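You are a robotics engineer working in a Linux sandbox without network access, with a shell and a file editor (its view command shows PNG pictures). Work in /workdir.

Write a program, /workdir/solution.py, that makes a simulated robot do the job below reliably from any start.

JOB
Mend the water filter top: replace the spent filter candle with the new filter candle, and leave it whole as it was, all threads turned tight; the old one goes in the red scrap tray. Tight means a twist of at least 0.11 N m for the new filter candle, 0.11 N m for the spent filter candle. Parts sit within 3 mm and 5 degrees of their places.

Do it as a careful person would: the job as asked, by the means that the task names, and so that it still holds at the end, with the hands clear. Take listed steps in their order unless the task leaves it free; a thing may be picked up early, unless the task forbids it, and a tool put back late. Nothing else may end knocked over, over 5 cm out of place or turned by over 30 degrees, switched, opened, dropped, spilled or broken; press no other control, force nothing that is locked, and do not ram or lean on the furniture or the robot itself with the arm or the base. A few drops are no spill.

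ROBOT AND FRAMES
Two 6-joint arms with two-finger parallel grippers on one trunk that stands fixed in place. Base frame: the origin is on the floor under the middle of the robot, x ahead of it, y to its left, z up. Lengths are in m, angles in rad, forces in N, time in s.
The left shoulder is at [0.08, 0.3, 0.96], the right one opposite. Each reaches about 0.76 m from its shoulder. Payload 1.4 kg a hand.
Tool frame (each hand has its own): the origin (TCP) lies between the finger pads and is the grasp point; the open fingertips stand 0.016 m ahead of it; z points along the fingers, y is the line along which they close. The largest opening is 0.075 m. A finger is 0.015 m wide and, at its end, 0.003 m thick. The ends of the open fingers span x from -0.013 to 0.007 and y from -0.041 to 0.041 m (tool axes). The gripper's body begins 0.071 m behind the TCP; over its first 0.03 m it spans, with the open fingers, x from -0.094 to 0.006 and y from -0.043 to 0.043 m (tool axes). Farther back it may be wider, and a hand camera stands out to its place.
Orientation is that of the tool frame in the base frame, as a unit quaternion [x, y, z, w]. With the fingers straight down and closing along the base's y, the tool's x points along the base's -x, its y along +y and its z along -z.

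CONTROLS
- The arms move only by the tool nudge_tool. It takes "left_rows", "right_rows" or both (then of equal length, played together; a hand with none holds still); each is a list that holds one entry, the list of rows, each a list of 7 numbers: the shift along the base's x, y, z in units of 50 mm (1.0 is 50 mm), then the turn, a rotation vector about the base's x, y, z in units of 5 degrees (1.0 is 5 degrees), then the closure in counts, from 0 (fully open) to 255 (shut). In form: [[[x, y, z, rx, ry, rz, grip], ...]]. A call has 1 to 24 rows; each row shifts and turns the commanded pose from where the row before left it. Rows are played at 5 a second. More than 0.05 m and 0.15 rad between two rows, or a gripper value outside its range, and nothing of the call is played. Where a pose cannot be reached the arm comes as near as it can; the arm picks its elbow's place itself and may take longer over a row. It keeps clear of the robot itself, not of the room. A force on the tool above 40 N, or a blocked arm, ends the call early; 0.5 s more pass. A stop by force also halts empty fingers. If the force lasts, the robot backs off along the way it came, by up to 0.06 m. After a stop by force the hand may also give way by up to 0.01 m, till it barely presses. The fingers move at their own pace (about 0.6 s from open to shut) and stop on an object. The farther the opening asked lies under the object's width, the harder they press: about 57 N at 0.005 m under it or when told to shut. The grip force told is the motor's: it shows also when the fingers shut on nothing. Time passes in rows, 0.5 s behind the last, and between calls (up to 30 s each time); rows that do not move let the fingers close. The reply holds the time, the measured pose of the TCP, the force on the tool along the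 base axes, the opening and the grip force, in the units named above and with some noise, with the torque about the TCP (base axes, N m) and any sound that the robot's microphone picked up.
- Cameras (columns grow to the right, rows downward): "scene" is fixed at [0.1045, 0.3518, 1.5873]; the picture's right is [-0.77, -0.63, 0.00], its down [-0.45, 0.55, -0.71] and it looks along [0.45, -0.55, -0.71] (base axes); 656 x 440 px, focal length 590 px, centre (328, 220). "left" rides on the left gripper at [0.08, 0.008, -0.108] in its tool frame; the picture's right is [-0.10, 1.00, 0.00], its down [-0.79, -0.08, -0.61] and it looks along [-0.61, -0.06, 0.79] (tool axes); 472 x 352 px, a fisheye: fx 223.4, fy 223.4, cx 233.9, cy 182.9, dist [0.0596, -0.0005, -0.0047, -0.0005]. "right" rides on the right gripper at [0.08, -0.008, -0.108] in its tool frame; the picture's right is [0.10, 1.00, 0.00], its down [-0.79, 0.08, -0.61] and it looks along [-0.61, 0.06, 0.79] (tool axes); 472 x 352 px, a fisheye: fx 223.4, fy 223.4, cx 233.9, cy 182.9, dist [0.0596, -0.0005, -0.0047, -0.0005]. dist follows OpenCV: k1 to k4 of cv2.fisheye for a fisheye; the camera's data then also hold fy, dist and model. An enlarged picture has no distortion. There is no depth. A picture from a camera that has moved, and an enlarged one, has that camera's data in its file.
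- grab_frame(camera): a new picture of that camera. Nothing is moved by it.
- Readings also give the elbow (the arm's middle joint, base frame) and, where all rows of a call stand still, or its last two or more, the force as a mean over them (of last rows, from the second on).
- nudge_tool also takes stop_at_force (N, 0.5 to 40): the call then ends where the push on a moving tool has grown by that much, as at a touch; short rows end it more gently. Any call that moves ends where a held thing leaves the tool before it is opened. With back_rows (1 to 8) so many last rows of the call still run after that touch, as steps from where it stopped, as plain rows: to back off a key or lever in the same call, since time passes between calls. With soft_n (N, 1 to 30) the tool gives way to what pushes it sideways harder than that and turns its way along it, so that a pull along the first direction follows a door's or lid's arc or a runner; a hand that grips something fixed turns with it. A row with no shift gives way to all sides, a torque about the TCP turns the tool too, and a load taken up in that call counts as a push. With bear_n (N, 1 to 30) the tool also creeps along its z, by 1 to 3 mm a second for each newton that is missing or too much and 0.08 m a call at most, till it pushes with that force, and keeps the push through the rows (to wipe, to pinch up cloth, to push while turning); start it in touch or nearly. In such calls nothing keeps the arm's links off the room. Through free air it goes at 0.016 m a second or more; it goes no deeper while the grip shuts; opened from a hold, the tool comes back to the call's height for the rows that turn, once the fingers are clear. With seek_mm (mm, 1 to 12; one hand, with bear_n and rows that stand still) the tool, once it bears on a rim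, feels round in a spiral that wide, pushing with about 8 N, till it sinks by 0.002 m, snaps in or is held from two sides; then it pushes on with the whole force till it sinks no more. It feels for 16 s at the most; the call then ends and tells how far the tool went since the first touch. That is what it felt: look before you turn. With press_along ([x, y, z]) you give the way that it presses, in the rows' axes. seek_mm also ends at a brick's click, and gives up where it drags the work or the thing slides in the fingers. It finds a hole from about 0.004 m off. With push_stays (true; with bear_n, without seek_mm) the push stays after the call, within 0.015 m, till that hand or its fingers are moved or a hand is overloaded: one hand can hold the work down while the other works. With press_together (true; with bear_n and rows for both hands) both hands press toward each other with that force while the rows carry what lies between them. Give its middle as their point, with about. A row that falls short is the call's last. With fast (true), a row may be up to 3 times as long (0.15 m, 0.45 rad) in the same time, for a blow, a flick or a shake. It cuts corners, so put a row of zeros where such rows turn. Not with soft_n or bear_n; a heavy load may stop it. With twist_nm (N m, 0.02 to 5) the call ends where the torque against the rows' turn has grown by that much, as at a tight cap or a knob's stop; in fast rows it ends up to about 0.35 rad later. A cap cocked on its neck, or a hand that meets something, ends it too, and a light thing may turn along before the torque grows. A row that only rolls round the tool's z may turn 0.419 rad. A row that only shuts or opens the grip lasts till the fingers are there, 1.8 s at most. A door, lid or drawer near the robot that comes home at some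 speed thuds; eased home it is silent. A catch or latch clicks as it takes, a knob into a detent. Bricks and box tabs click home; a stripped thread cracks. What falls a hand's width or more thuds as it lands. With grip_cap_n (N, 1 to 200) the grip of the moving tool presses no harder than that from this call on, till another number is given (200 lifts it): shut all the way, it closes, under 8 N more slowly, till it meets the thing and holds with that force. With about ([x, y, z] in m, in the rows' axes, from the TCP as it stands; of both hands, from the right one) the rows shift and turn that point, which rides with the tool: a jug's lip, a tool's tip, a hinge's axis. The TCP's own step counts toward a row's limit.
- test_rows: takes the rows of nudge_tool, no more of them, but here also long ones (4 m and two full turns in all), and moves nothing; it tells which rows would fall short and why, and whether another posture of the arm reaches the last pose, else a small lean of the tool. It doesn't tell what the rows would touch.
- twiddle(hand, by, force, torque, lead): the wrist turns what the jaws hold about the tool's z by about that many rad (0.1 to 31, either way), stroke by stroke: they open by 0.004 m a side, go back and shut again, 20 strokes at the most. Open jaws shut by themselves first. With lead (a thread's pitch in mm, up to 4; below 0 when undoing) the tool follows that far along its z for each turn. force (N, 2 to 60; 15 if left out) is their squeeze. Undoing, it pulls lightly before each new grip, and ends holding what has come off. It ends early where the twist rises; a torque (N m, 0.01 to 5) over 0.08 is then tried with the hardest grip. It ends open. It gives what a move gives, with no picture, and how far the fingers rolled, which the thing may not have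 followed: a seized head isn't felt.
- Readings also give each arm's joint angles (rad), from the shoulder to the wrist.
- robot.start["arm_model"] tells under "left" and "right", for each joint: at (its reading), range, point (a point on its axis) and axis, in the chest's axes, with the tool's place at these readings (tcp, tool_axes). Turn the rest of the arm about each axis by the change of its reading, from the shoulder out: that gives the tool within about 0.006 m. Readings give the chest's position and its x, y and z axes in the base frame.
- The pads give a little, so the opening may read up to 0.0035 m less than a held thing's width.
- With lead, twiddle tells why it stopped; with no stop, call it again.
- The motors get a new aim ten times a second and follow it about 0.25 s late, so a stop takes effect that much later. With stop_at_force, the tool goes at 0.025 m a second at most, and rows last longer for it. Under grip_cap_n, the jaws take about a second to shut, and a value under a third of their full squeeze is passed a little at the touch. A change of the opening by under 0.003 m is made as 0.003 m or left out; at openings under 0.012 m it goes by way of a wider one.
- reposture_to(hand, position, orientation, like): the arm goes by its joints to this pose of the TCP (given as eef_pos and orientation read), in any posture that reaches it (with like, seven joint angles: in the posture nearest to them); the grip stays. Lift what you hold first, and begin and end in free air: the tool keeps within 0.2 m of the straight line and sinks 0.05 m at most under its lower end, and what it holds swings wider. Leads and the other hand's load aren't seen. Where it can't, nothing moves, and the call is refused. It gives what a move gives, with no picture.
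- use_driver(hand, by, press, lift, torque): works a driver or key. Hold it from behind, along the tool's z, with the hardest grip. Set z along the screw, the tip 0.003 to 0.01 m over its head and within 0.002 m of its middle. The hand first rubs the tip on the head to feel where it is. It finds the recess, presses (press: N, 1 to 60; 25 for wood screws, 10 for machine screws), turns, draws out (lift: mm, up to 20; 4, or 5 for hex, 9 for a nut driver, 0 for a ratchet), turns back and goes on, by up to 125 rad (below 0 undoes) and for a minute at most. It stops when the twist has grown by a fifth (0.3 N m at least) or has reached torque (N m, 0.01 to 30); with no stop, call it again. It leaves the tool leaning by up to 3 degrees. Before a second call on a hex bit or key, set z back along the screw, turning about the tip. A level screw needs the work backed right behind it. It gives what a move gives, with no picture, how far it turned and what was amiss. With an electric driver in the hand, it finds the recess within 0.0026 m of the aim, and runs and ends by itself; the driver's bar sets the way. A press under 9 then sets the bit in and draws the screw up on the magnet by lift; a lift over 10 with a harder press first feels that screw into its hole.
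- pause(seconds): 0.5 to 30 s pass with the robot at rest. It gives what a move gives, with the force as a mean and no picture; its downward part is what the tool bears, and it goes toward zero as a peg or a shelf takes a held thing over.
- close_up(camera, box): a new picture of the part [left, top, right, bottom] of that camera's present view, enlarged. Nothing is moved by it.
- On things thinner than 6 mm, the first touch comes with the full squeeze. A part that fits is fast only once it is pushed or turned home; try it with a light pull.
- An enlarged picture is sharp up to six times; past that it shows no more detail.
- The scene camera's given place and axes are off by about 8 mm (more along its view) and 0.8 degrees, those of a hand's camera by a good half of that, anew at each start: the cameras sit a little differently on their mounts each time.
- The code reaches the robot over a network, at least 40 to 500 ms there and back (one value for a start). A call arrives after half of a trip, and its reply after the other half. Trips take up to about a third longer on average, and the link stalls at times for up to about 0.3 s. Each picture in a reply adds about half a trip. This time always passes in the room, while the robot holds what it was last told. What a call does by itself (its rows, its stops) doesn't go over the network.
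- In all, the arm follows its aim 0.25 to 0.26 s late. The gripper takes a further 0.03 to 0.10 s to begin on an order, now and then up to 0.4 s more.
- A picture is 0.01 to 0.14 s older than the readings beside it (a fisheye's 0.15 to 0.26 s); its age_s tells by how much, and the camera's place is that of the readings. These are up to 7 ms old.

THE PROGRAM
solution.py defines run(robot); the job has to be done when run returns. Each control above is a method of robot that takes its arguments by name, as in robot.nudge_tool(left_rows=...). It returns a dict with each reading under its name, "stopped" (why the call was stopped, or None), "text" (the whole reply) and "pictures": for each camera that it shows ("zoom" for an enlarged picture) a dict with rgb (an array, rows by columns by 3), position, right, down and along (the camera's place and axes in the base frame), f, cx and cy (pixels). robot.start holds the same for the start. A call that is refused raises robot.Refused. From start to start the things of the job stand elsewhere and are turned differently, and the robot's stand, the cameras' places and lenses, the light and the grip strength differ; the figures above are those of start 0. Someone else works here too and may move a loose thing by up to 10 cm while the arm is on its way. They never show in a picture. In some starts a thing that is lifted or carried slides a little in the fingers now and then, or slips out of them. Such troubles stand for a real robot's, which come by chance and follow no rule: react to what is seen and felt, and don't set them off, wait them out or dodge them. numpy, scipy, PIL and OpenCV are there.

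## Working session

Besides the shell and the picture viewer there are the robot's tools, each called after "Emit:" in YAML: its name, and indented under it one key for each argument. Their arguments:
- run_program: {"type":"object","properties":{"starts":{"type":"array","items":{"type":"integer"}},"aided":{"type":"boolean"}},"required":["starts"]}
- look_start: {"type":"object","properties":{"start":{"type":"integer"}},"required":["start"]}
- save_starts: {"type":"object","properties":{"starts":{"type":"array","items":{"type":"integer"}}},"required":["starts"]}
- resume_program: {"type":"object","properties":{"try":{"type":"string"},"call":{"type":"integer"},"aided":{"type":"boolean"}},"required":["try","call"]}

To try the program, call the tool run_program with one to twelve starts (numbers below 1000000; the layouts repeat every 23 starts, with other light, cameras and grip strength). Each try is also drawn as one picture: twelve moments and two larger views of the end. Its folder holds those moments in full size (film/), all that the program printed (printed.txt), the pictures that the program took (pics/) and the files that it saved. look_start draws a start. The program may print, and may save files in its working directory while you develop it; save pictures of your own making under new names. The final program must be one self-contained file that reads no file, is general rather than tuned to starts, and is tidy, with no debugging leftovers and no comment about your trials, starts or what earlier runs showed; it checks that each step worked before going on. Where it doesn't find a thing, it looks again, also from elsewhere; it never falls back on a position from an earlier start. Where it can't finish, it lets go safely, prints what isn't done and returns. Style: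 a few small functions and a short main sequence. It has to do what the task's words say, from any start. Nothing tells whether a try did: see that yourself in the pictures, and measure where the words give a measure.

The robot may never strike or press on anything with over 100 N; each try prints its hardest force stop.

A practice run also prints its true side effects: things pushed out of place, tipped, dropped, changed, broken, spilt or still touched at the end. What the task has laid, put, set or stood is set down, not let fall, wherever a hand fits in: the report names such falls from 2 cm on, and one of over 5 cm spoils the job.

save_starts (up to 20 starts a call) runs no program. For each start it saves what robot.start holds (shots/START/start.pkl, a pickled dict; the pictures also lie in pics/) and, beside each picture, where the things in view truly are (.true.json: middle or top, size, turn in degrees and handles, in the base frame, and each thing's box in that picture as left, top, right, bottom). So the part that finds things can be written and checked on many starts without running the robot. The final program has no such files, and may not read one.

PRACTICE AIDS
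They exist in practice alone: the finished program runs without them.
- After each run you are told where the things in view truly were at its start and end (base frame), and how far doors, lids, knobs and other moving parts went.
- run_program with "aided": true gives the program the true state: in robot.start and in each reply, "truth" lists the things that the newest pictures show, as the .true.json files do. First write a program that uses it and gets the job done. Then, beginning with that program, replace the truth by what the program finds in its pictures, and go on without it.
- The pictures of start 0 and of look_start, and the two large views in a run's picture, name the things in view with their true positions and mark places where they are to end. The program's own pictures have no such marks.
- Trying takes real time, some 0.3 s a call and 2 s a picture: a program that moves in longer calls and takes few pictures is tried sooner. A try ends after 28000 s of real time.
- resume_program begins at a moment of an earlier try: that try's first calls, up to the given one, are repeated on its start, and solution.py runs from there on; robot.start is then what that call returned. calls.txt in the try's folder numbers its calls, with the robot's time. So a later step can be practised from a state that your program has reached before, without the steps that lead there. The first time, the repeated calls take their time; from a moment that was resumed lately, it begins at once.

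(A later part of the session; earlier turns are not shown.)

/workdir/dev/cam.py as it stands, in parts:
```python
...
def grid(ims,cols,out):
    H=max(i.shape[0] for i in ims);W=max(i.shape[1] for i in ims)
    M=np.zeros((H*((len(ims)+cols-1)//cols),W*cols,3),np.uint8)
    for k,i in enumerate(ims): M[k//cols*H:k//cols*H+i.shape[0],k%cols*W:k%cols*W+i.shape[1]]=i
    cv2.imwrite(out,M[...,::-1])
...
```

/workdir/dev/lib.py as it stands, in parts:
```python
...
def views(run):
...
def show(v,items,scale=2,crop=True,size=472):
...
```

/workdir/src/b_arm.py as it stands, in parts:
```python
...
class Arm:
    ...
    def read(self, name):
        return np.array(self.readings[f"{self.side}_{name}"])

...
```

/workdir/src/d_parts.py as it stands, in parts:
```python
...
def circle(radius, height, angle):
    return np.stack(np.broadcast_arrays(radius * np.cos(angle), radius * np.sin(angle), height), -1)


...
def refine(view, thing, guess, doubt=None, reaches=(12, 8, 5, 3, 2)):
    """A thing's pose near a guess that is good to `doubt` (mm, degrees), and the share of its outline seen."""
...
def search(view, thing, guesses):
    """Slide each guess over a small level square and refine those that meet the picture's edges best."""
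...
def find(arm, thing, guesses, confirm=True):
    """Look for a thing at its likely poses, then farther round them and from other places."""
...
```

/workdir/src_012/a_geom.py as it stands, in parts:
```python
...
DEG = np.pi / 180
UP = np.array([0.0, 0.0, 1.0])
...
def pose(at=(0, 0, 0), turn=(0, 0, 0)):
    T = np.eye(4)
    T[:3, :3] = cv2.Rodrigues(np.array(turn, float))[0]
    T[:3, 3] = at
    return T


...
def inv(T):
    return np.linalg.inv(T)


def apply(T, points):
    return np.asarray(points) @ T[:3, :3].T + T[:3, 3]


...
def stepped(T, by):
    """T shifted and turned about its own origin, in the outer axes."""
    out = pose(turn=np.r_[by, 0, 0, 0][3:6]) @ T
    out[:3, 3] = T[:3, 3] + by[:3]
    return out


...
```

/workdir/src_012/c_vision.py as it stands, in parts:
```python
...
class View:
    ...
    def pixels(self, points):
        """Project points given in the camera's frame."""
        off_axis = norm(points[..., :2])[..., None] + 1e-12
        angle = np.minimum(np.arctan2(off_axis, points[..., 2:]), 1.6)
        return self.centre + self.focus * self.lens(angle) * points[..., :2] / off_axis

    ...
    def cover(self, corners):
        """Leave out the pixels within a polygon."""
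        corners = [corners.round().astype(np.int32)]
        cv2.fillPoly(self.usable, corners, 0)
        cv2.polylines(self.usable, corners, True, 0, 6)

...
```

```bash
cd /workdir; cat > tmp/hv.py <<'E'
exec(open('/workdir/dev/lib.py').read())
np.set_printoptions(precision=1)
ALL={t.name:t for t in(LID,DISH,CAGE,CHAMBER,SPENT,FRESH,TRAY)}
ims=[]; rng=np.random.default_rng(0)
for s in (26,27,28,30,32,33,34):
    run=f'/workdir/runs/012_start{s}'; V=views(run); F=pickle.load(open(run+'/extra.pkl','rb'))['fits']
    L=pickle.load(open(run+'/log.pkl','rb')); B=[t for t in L[0][2]['truth'] if t['name']=='filter work board'][0]['centre']
    for i,n,T,sh,g,us,tr in F:
        tag=V[i].tag
        if 'check_hold' in tag and n!='chamber' and abs(T[1,3]+.2)<.04 and abs(T[0,3])<.04:
            v=V[i]; part=ALL[n]
            tt={t['name']:t for t in L[i][2]['truth']}
            if 'filter chamber' not in tt: continue
            c=np.array(tt['filter chamber']['centre'])-B; p=np.array(tr['centre'])-B
            pts=np.vstack([circle(*k,np.arange(36)*10*DEG) for k in part.corners]); v.cover(cv2.convexHull(v.pixels(apply(inv(v.camera)@T,pts)).astype(np.float32)))
            bias=(apply(T,part.height/2*UP)-p)[:2]; out=[]
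            for k in range(3):
                G=pose(np.r_[c[:2]+bias+rng.normal(0,.002,2),0]); A,s_=refine(v,CHAMBER,G,(4,4,3,.7,.7,.1))
                out.append('%.2f %s z%.0f'%(s_,(A[:2,3]-c[:2]-bias)*1000,A[2,3]*1000))
            G2=stepped(G,np.array([.02,.02,0])); G3=stepped(G,np.array([-.03,0,0])); G4=stepped(G,np.array([0,0,.013]))
            print(s,i,n[:5],'h%.0f'%((T[2,3]-part.seat)*1000),' | '.join(out),'| wrong %.2f %.2f'%tuple(refine(v,CHAMBER,H,(4,4,3,.7,.7,.1))[1] for H in (G2,G3)),'raised',(lambda r:'%.2f z%.0f'%(r[1],r[0][2,3]*1000))(refine(v,CHAMBER,G4,(4,4,3,.7,.7,.1))))
            if part in(LID,DISH): v.tag='%d %d'%(s,i); ims.append(show(v,[(CHAMBER,A)],scale=1,crop=False))
grid(ims[:12],4,'/workdir/tmp/a.png')
E
python3 tmp/hv.py | sed -E 's/ +/ /g; s/\[ /[/g; s/ \]/]/g'
```

```text
26 254 new c h94 0.63 [0.2 0.9] z1 | 0.63 [0.2 0.9] z1 | 0.62 [0.2 0.9] z1 | wrong 0.24 0.15 raised 0.63 z1
26 257 new c h15 0.55 [-1.6 0.7] z1 | 0.46 [-0.7 0.5] z-2 | 0.47 [-0.6 0.6] z-2 | wrong 0.24 0.15 raised 0.54 z4
26 360 candl h90 0.66 [-1.8 1.5] z-1 | 0.64 [-1.8 1.5] z-1 | 0.65 [-1.7 1.5] z-1 | wrong 0.26 0.20 raised 0.64 z-1
26 363 candl h34 0.60 [-1.7 0.9] z1 | 0.63 [-1.8 0.9] z1 | 0.61 [-1.7 0.8] z1 | wrong 0.29 0.20 raised 0.60 z1
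26 396 strai h27 0.65 [5. 8.3] z-3 | 0.62 [5. 8.3] z-3 | 0.63 [4.9 8.2] z-3 | wrong 0.30 0.25 raised 0.63 z6
26 453 lid h29 0.00 [-2. -0.4] z0 | 0.00 [-0.3 1.1] z0 | 0.00 [0.4 0.7] z0 | wrong 0.00 0.00 raised 0.00 z13
26 603 lid h35 0.00 [-1.3 -0.3] z0 | 0.00 [1.6 3.] z0 | 0.00 [-2.5 3.] z0 | wrong 0.00 0.00 raised 0.00 z13
26 744 lid h29 0.00 [2.7 1.6] z0 | 0.00 [0.5 -0.6] z0 | 0.00 [2.9 3.9] z0 | wrong 0.00 0.00 raised 0.00 z13
27 263 new c h93 0.56 [-0.1 -0.1] z0 | 0.57 [-0.1 -0.1] z0 | 0.56 [-0.1 -0.1] z0 | wrong 0.22 0.18 raised 0.58 z1
27 267 new c h14 0.60 [-5.3 -0.2] z-0 | 0.58 [-5.4 -0.1] z-0 | 0.59 [-5.3 -0.2] z-0 | wrong 0.24 0.25 raised 0.46 z8
27 282 new c h95 0.63 [0.1 -0.1] z-0 | 0.64 [0.2 -0.1] z-0 | 0.64 [0.1 -0.1] z-0 | wrong 0.31 0.20 raised 0.64 z-0
27 285 new c h15 0.52 [-2. 0.2] z-0 | 0.51 [-2. 0.2] z-0 | 0.52 [-1.8 -0.] z-0 | wrong 0.38 0.25 raised 0.42 z14
27 300 new c h87 0.59 [1. 0.3] z0 | 0.60 [1. 0.3] z0 | 0.60 [1.1 0.3] z0 | wrong 0.28 0.18 raised 0.60 z0
27 304 new c h12 0.53 [-4.9 -0.8] z0 | 0.52 [-5. -0.8] z0 | 0.53 [-5. -0.8] z0 | wrong 0.25 0.21 raised 0.41 z13
27 318 new c h95 0.64 [0.2 -0.1] z0 | 0.65 [0.2 -0.1] z0 | 0.64 [0.2 -0.1] z0 | wrong 0.28 0.19 raised 0.64 z0
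27 322 new c h14 0.49 [-1.6 0.] z-0 | 0.50 [-1.7 0.3] z-0 | 0.51 [-1.7 0.3] z-0 | wrong 0.31 0.26 raised 0.42 z15
27 336 new c h92 0.64 [0.2 0.5] z0 | 0.63 [0.2 0.5] z0 | 0.64 [0.2 0.5] z0 | wrong 0.30 0.21 raised 0.64 z0
27 340 new c h14 0.52 [-4.9 -0.4] z-0 | 0.53 [-4.9 -0.4] z-0 | 0.52 [-4.9 -0.4] z-0 | wrong 0.28 0.28 raised 0.40 z14
27 493 candl h95 0.62 [0.9 1.6] z0 | 0.61 [1. 1.6] z0 | 0.62 [0.9 1.6] z0 | wrong 0.31 0.25 raised 0.62 z1
27 500 candl h45 0.59 [0.3 0.7] z0 | 0.60 [0.3 0.7] z0 | 0.59 [0.2 0.8] z0 | wrong 0.26 0.21 raised 0.59 z0
27 543 candl h187 0.62 [1.3 1.6] z-5 | 0.60 [1.3 1.6] z-5 | 0.61 [1.3 1.5] z-5 | wrong 0.63 0.28 raised 0.61 z-5
28 237 new c h90 0.60 [-1. -0.1] z-1 | 0.58 [-0.9 -0.] z-1 | 0.60 [-0.9 -0.] z-1 | wrong 0.24 0.18 raised 0.59 z-1
28 240 new c h15 0.55 [-2.2 0.5] z0 | 0.57 [-2.2 0.5] z0 | 0.56 [-2.2 0.6] z0 | wrong 0.26 0.20 raised 0.32 z12
28 340 candl h87 0.61 [-0.9 1.] z-1 | 0.60 [-0.8 1.] z-1 | 0.60 [-0.8 1.] z-1 | wrong 0.24 0.26 raised 0.59 z-1
28 343 candl h29 0.61 [-1.7 0.4] z-0 | 0.60 [-1.6 0.5] z-0 | 0.59 [-1.7 0.5] z-0 | wrong 0.28 0.18 raised 0.57 z-0
28 376 strai h25 0.83 [-0.7 0.5] z9 | 0.84 [-0.7 0.5] z9 | 0.83 [-0.7 0.5] z9 | wrong 0.65 0.19 raised 0.89 z13
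28 518 strai h22 0.75 [-1.2 1.] z9 | 0.73 [-0.2 1.1] z-16 | 0.77 [-1.2 1.] z9 | wrong 0.51 0.16 raised 0.75 z11
28 619 lid h29 0.73 [-2.9 0.4] z-0 | 0.37 [0.9 -3.1] z-0 | 0.33 [0.4 -2.8] z0 | wrong 0.00 0.00 raised 0.37 z13
30 234 new c h87 0.69 [-0.8 0.1] z1 | 0.70 [-0.7 0.1] z1 | 0.70 [-0.7 0.2] z1 | wrong 0.21 0.24 raised 0.70 z1
30 239 new c h19 0.51 [0.6 2.2] z2 | 0.43 [2.5 1.8] z2 | 0.38 [3.1 2.1] z-4 | wrong 0.41 0.24 raised 0.54 z2
30 252 new c h94 0.64 [-1.2 0.1] z1 | 0.65 [-1.2 0.1] z1 | 0.65 [-1.2 0.1] z1 | wrong 0.26 0.24 raised 0.66 z1
32 258 new c h97 0.62 [-0.7 0.9] z1 | 0.62 [-0.7 1.] z1 | 0.63 [-0.7 0.9] z1 | wrong 0.24 0.18 raised 0.62 z1
32 261 new c h17 0.52 [4.1 0.5] z0 | 0.41 [5.5 -0.1] z-0 | 0.35 [5.5 2.7] z0 | wrong 0.32 0.21 raised 0.34 z7
33 243 new c h91 0.60 [-0.4 0.7] z0 | 0.60 [-0.4 0.7] z0 | 0.69 [0.3 1.] z0 | wrong 0.23 0.18 raised 0.60 z0
33 247 new c h17 0.51 [-2.5 -0.4] z1 | 0.53 [-2.3 -0.2] z0 | 0.54 [-2. -0.8] z0 | wrong 0.23 0.24 raised 0.35 z9
33 257 new c h93 0.62 [-0.9 0.6] z1 | 0.63 [-0.9 0.6] z1 | 0.62 [-0.9 0.6] z1 | wrong 0.23 0.20 raised 0.62 z1
33 261 new c h13 0.50 [-5.9 -1.9] z0 | 0.48 [-5.9 -1.9] z0 | 0.49 [-5.9 -1.8] z0 | wrong 0.26 0.18 raised 0.35 z10
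33 274 new c h95 0.64 [-1. 0.9] z0 | 0.64 [-0.9 0.9] z0 | 0.65 [-0.9 0.9] z0 | wrong 0.19 0.13 raised 0.64 z0
33 280 new c h17 0.56 [-1.4 -0.3] z2 | 0.54 [-1.4 -0.4] z2 | 0.54 [-1.5 -0.5] z3 | wrong 0.27 0.25 raised 0.38 z7
33 382 candl h88 0.59 [-1.2 -0.3] z-1 | 0.59 [-1.2 -0.3] z-1 | 0.60 [-1.2 -0.3] z-1 | wrong 0.29 0.16 raised 0.59 z-0
33 385 candl h30 0.61 [-2.1 -0.5] z1 | 0.61 [-2.1 -0.5] z1 | 0.61 [-2.1 -0.5] z1 | wrong 0.18 0.33 raised 0.60 z1
33 419 strai h29 0.53 [0.1 -0.7] z1 | 0.56 [2.2 -2.2] z5 | 0.55 [1.1 -1.3] z4 | wrong 0.48 0.16 raised 0.53 z11
33 524 lid h30 0.00 [2.1 -1.8] z0 | 0.00 [1.6 1.7] z0 | 0.00 [-1.3 0.3] z0 | wrong 0.00 0.00 raised 0.00 z13
34 247 new c h93 0.62 [-0.3 0.7] z1 | 0.62 [-0.3 0.7] z1 | 0.62 [-0.3 0.7] z1 | wrong 0.25 0.16 raised 0.64 z1
34 250 new c h18 0.50 [-1.7 0.8] z0 | 0.49 [-1.2 0.3] z0 | 0.55 [-0.8 0.3] z-0 | wrong 0.34 0.18 raised 0.38 z15
34 351 candl h93 0.62 [-0.4 0.5] z-1 | 0.61 [-0.5 0.5] z-1 | 0.62 [-0.5 0.5] z-1 | wrong 0.19 0.17 raised 0.61 z-1
34 354 candl h31 0.57 [-1.3 0.2] z0 | 0.57 [-1.3 0.2] z0 | 0.57 [-1.2 0.2] z0 | wrong 0.23 0.17 raised 0.60 z0
34 394 strai h26 0.80 [-0.4 0.8] z5 | 0.83 [0.7 0.7] z-16 | 0.82 [-0.4 0.8] z5 | wrong 0.50 0.23 raised 0.90 z17
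34 429 lid h27 0.00 [-1.3 1.5] z0 | 0.00 [-2.3 -2.9] z0 | 0.00 [1.3 1.5] z0 | wrong 0.00 0.00 raised 0.00 z13
```

View /workdir/tmp/a.png

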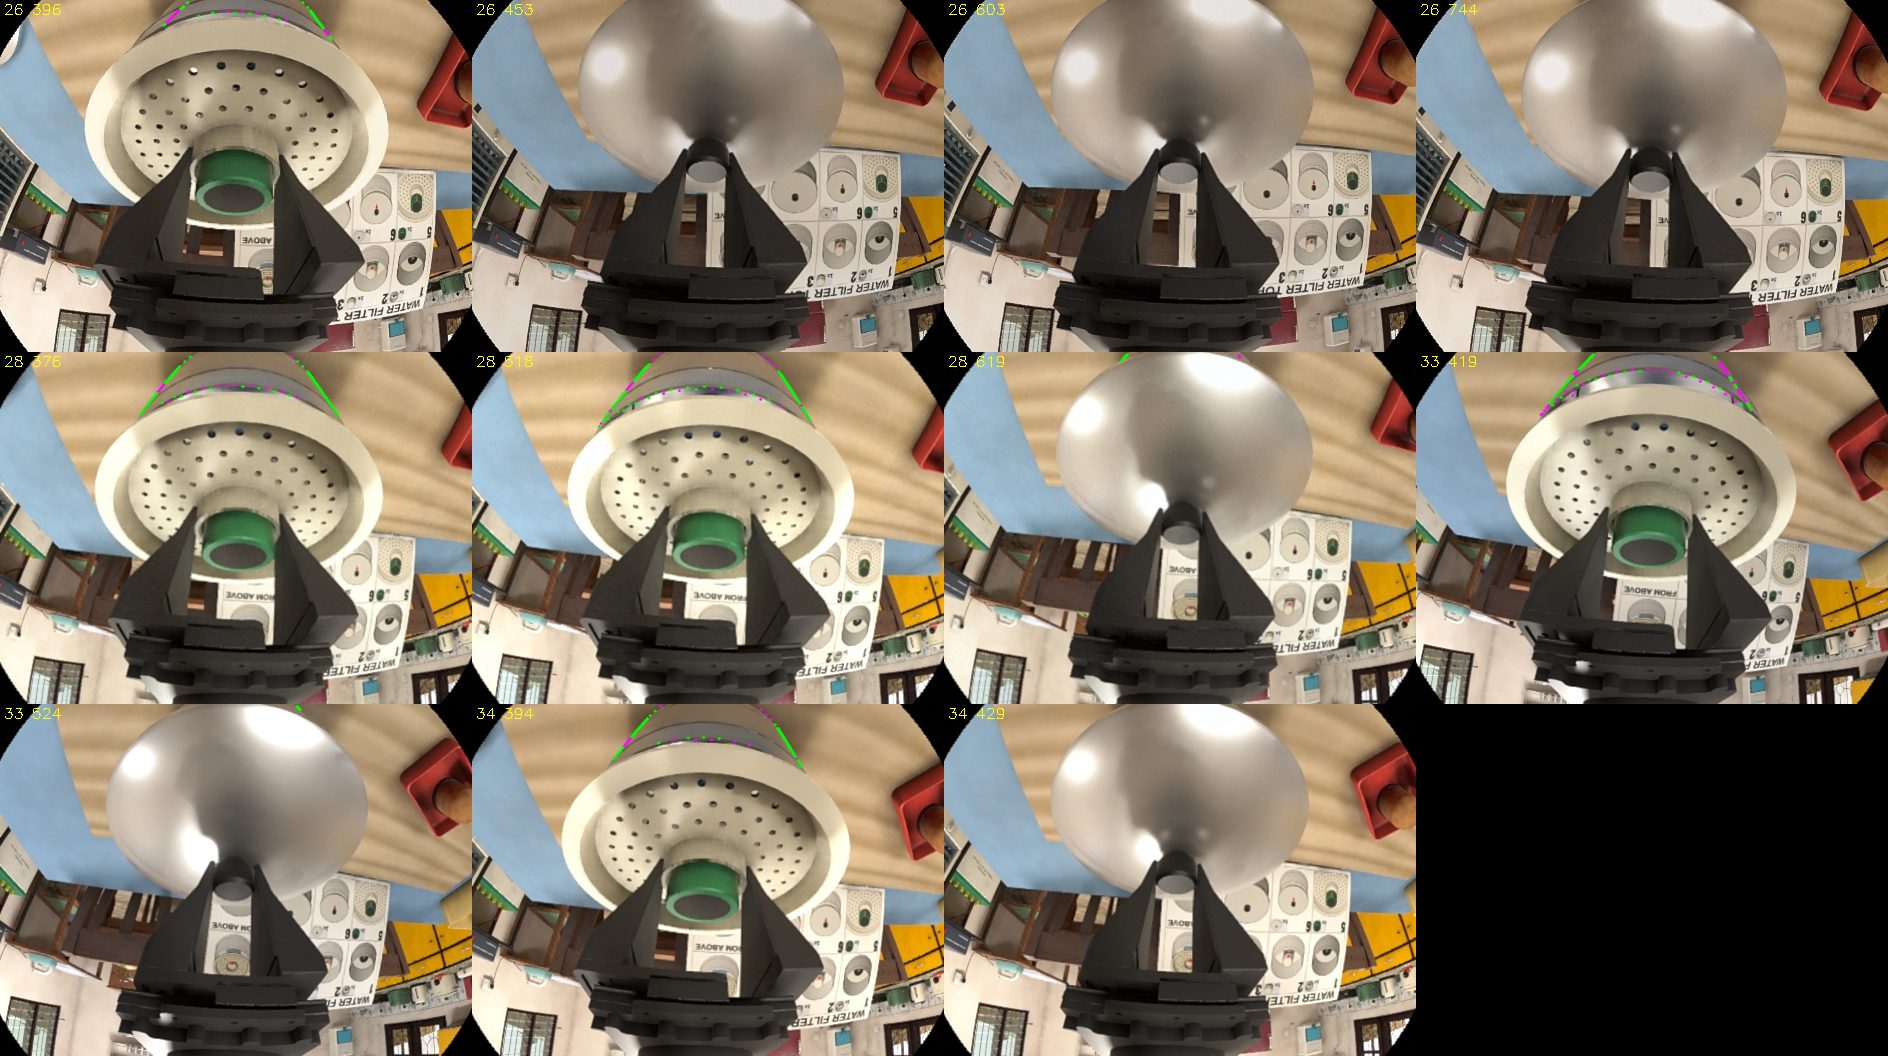

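```bash
cd /workdir; for s in 23 24 25 26 27 28 30 31 32 33 34; do grep -A1 -E "comes_off RELAX" runs/012_start$s/dev.txt | grep -v '^--' | sed -E 's/ +/ /g; s/\[ /[/g; s/ \]/]/g; s/\. / /g; s/\.\]/]/g' | python3 -c "
import sys,re
L=sys.stdin.read().split('\n')
for a,b in zip(L[::2],L[1::2]):
    z0=float(re.search(r'RELAX \[(.*?)\]',a).group(1).split()[2]); m=re.search(r'at \[(.*?)\].*? e \[(.*?)\] F \[(.*?)\]',b)
    print($s,a.split()[0],a.split()[2][:14],'rise %.1f'%(float(m.group(1).split()[2])-z0),'Fz',m.group(3).split()[2],'e',m.group(2),a[a.find(' T['):])
"; done
```

```text
23 152 unscrew.comes_ rise 1.7 Fz -6.7 e -0.1 -0.5 -1.5 1.2 -0 -0  T[0 -201 53] y176 t0
23 160 unscrew.comes_ rise 2.5 Fz -1.9 e 0 -0.4 -1.5 1 0 0.2  T[-3 -200 54] y-4 t1
23 169 unscrew.comes_ rise 3.4 Fz -2.1 e -0.1 -0.6 -0.9 0.6 0 -0  T[-5 -200 54] y178 t2
24 160 unscrew.comes_ rise 6.8 Fz -8.4 e 0.6 -1.7 1.7 -2.5 1.1 0.5  T[-8 -197 54] y-178 t1
25 206 unscrew.comes_ rise 3.6 Fz -7.8 e -0.1 -2.9 3.3 -2.1 -0.1 -0  T[20 -202 56] y178 t2
25 216 unscrew.comes_ rise 19.9 Fz -2 e 0 -0.7 3.1 -3.2 -0.1 -0.1  T[18 -202 54] y-7 t1
26 160 unscrew.comes_ rise 2.6 Fz -5.3 e -0 -0.5 -1.1 0.5 0 0.1  T[-4 -208 53] y168 t0
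26 171 unscrew.comes_ rise 7.3 Fz -1.8 e 0.1 -0.4 -0.3 0.1 -0.1 0  T[-8 -207 54] y-12 t1
26 266 screw_in.start rise 1.7 Fz -6.6 e 0 -0.5 -1.4 1.3 -0 0  T[-9 -208 54] y13 t0
27 148 unscrew.comes_ rise 0.7 Fz -4.7 e -0 -0.1 -2.4 2.2 -0 -0  T[4 -195 53] y175 t0
27 156 unscrew.comes_ rise 1.9 Fz -2 e -0 -0.5 -1.5 1.2 -0.1 -0  T[5 -197 55] y-6 t2
27 166 unscrew.comes_ rise 0.8 Fz -2 e 0 -0.2 -2 2 0.1 0.2  T[3 -209 54] y122 t0
27 177 unscrew.comes_ rise 4.4 Fz -1.9 e 0.2 -0.1 -1.5 1.4 -0.1 0  T[3 -208 54] y-62 t0
27 185 unscrew.comes_ rise 6.1 Fz -2.8 e 0.1 -0.6 -0.2 -0 0.2 0  T[1 -210 55] y30 t2
27 276 screw_in.start rise 7.0 Fz -1.1 e 0.2 -0.2 -0.8 0.8 0.2 -0.1  T[-3 -210 57] y19 t1
27 292 screw_in.start rise 9.3 Fz -1 e -0 -0.7 0.8 0 -0 0.2  T[5 -209 58] y19 t3
27 313 screw_in.start rise 14.3 Fz -1.4 e 0 -0.2 0.9 -0 0 0  T[-2 -212 57] y18 t1
27 331 screw_in.start rise 12.2 Fz -1.3 e 0.1 -1.7 3.4 -1.5 -0 0  T[-2 -208 57] y19 t3
27 349 screw_in.start rise 2.6 Fz -2.6 e 0.1 -2.4 2.5 -0.9 0.1 -0  T[1 -210 54] y18 t0
28 154 unscrew.comes_ rise 1.6 Fz -7 e -0 -0.7 -1.3 1.6 0 -0.1  T[-3 -200 53] y177 t0
28 163 unscrew.comes_ rise 5.4 Fz -3.2 e 0.1 -0.8 -0.2 -0.3 -0 -0  T[-4 -200 54] y-4 t1
28 249 screw_in.start rise 2.2 Fz -6.8 e -0 -0.7 -1.1 0.8 0 0.2  T[-4 -201 54] y27 t0
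30 150 unscrew.comes_ rise 2.7 Fz -6.3 e -0.1 -1.3 -0.7 1.3 -0 0  T[-4 -200 53] y173 t0
30 158 unscrew.comes_ rise 10.6 Fz -3.5 e 0.1 -0 -0.4 -0.3 0 0.1  T[-7 -199 54] y-7 t2
30 247 screw_in.start rise 13.0 Fz -3.2 e 0.1 0.1 0.2 0.2 -0 -0  T[-6 -202 55] y-132 t12
31 151 unscrew.comes_ rise 1.3 Fz -6.6 e -0 -0.8 -1.3 1.3 -0.1 -0.1  T[-6 -198 54] y176 t0
31 160 unscrew.comes_ rise 6.3 Fz -2.6 e -0 -0.3 -1 0.9 -0.1 -0.4  T[-10 -197 54] y-4 t1
32 153 unscrew.comes_ rise 2.5 Fz -7 e 0 -1 -0.4 0.2 -0.1 0.1  T[-2 -200 53] y175 t0
32 162 unscrew.comes_ rise 10.2 Fz -1.8 e 0.1 -0.5 0.5 -0.7 -0.1 -0  T[-5 -199 54] y-5 t1
32 270 screw_in.start rise 1.3 Fz -6.8 e -0.1 -0.5 -1.6 1.5 0 -0  T[-5 -202 54] y26 t0
33 155 unscrew.comes_ rise 2.1 Fz -6.9 e -0 -0.9 -0.7 0.2 -0 -0.1  T[-6 -200 53] y170 t0
33 165 unscrew.comes_ rise 5.0 Fz -3 e -0.1 -0.4 -1 0.1 0.1 -0  T[-17 -199 54] y-15 t1
33 253 screw_in.start rise 8.7 Fz -2.4 e -0.2 -0.2 -0.4 0.7 -0 -0.2  T[-16 -201 54] y26 t6
33 270 screw_in.start rise 10.4 Fz -2.8 e -0 0 -0.5 0.7 -0 -0  T[-19 -204 57] y26 t5
33 287 screw_in.start rise 0.6 Fz -7.2 e 0.1 -0.8 -1.3 2.1 -0 0.1  T[-16 -201 54] y26 t0
34 138 unscrew.comes_ rise 1.6 Fz -6.7 e 0 -1 -1 1.2 -0 0  T[-1 -199 53] y175 t0
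34 148 unscrew.comes_ rise 5.5 Fz -2.5 e -0.1 -0.5 -0.7 0.9 0.2 -0.1  T[-5 -198 54] y-6 t1
34 259 screw_in.start rise 1.7 Fz -8.3 e 0 -1.1 -0.9 1.1 -0 0.1  T[-5 -200 54] y67 t0
```

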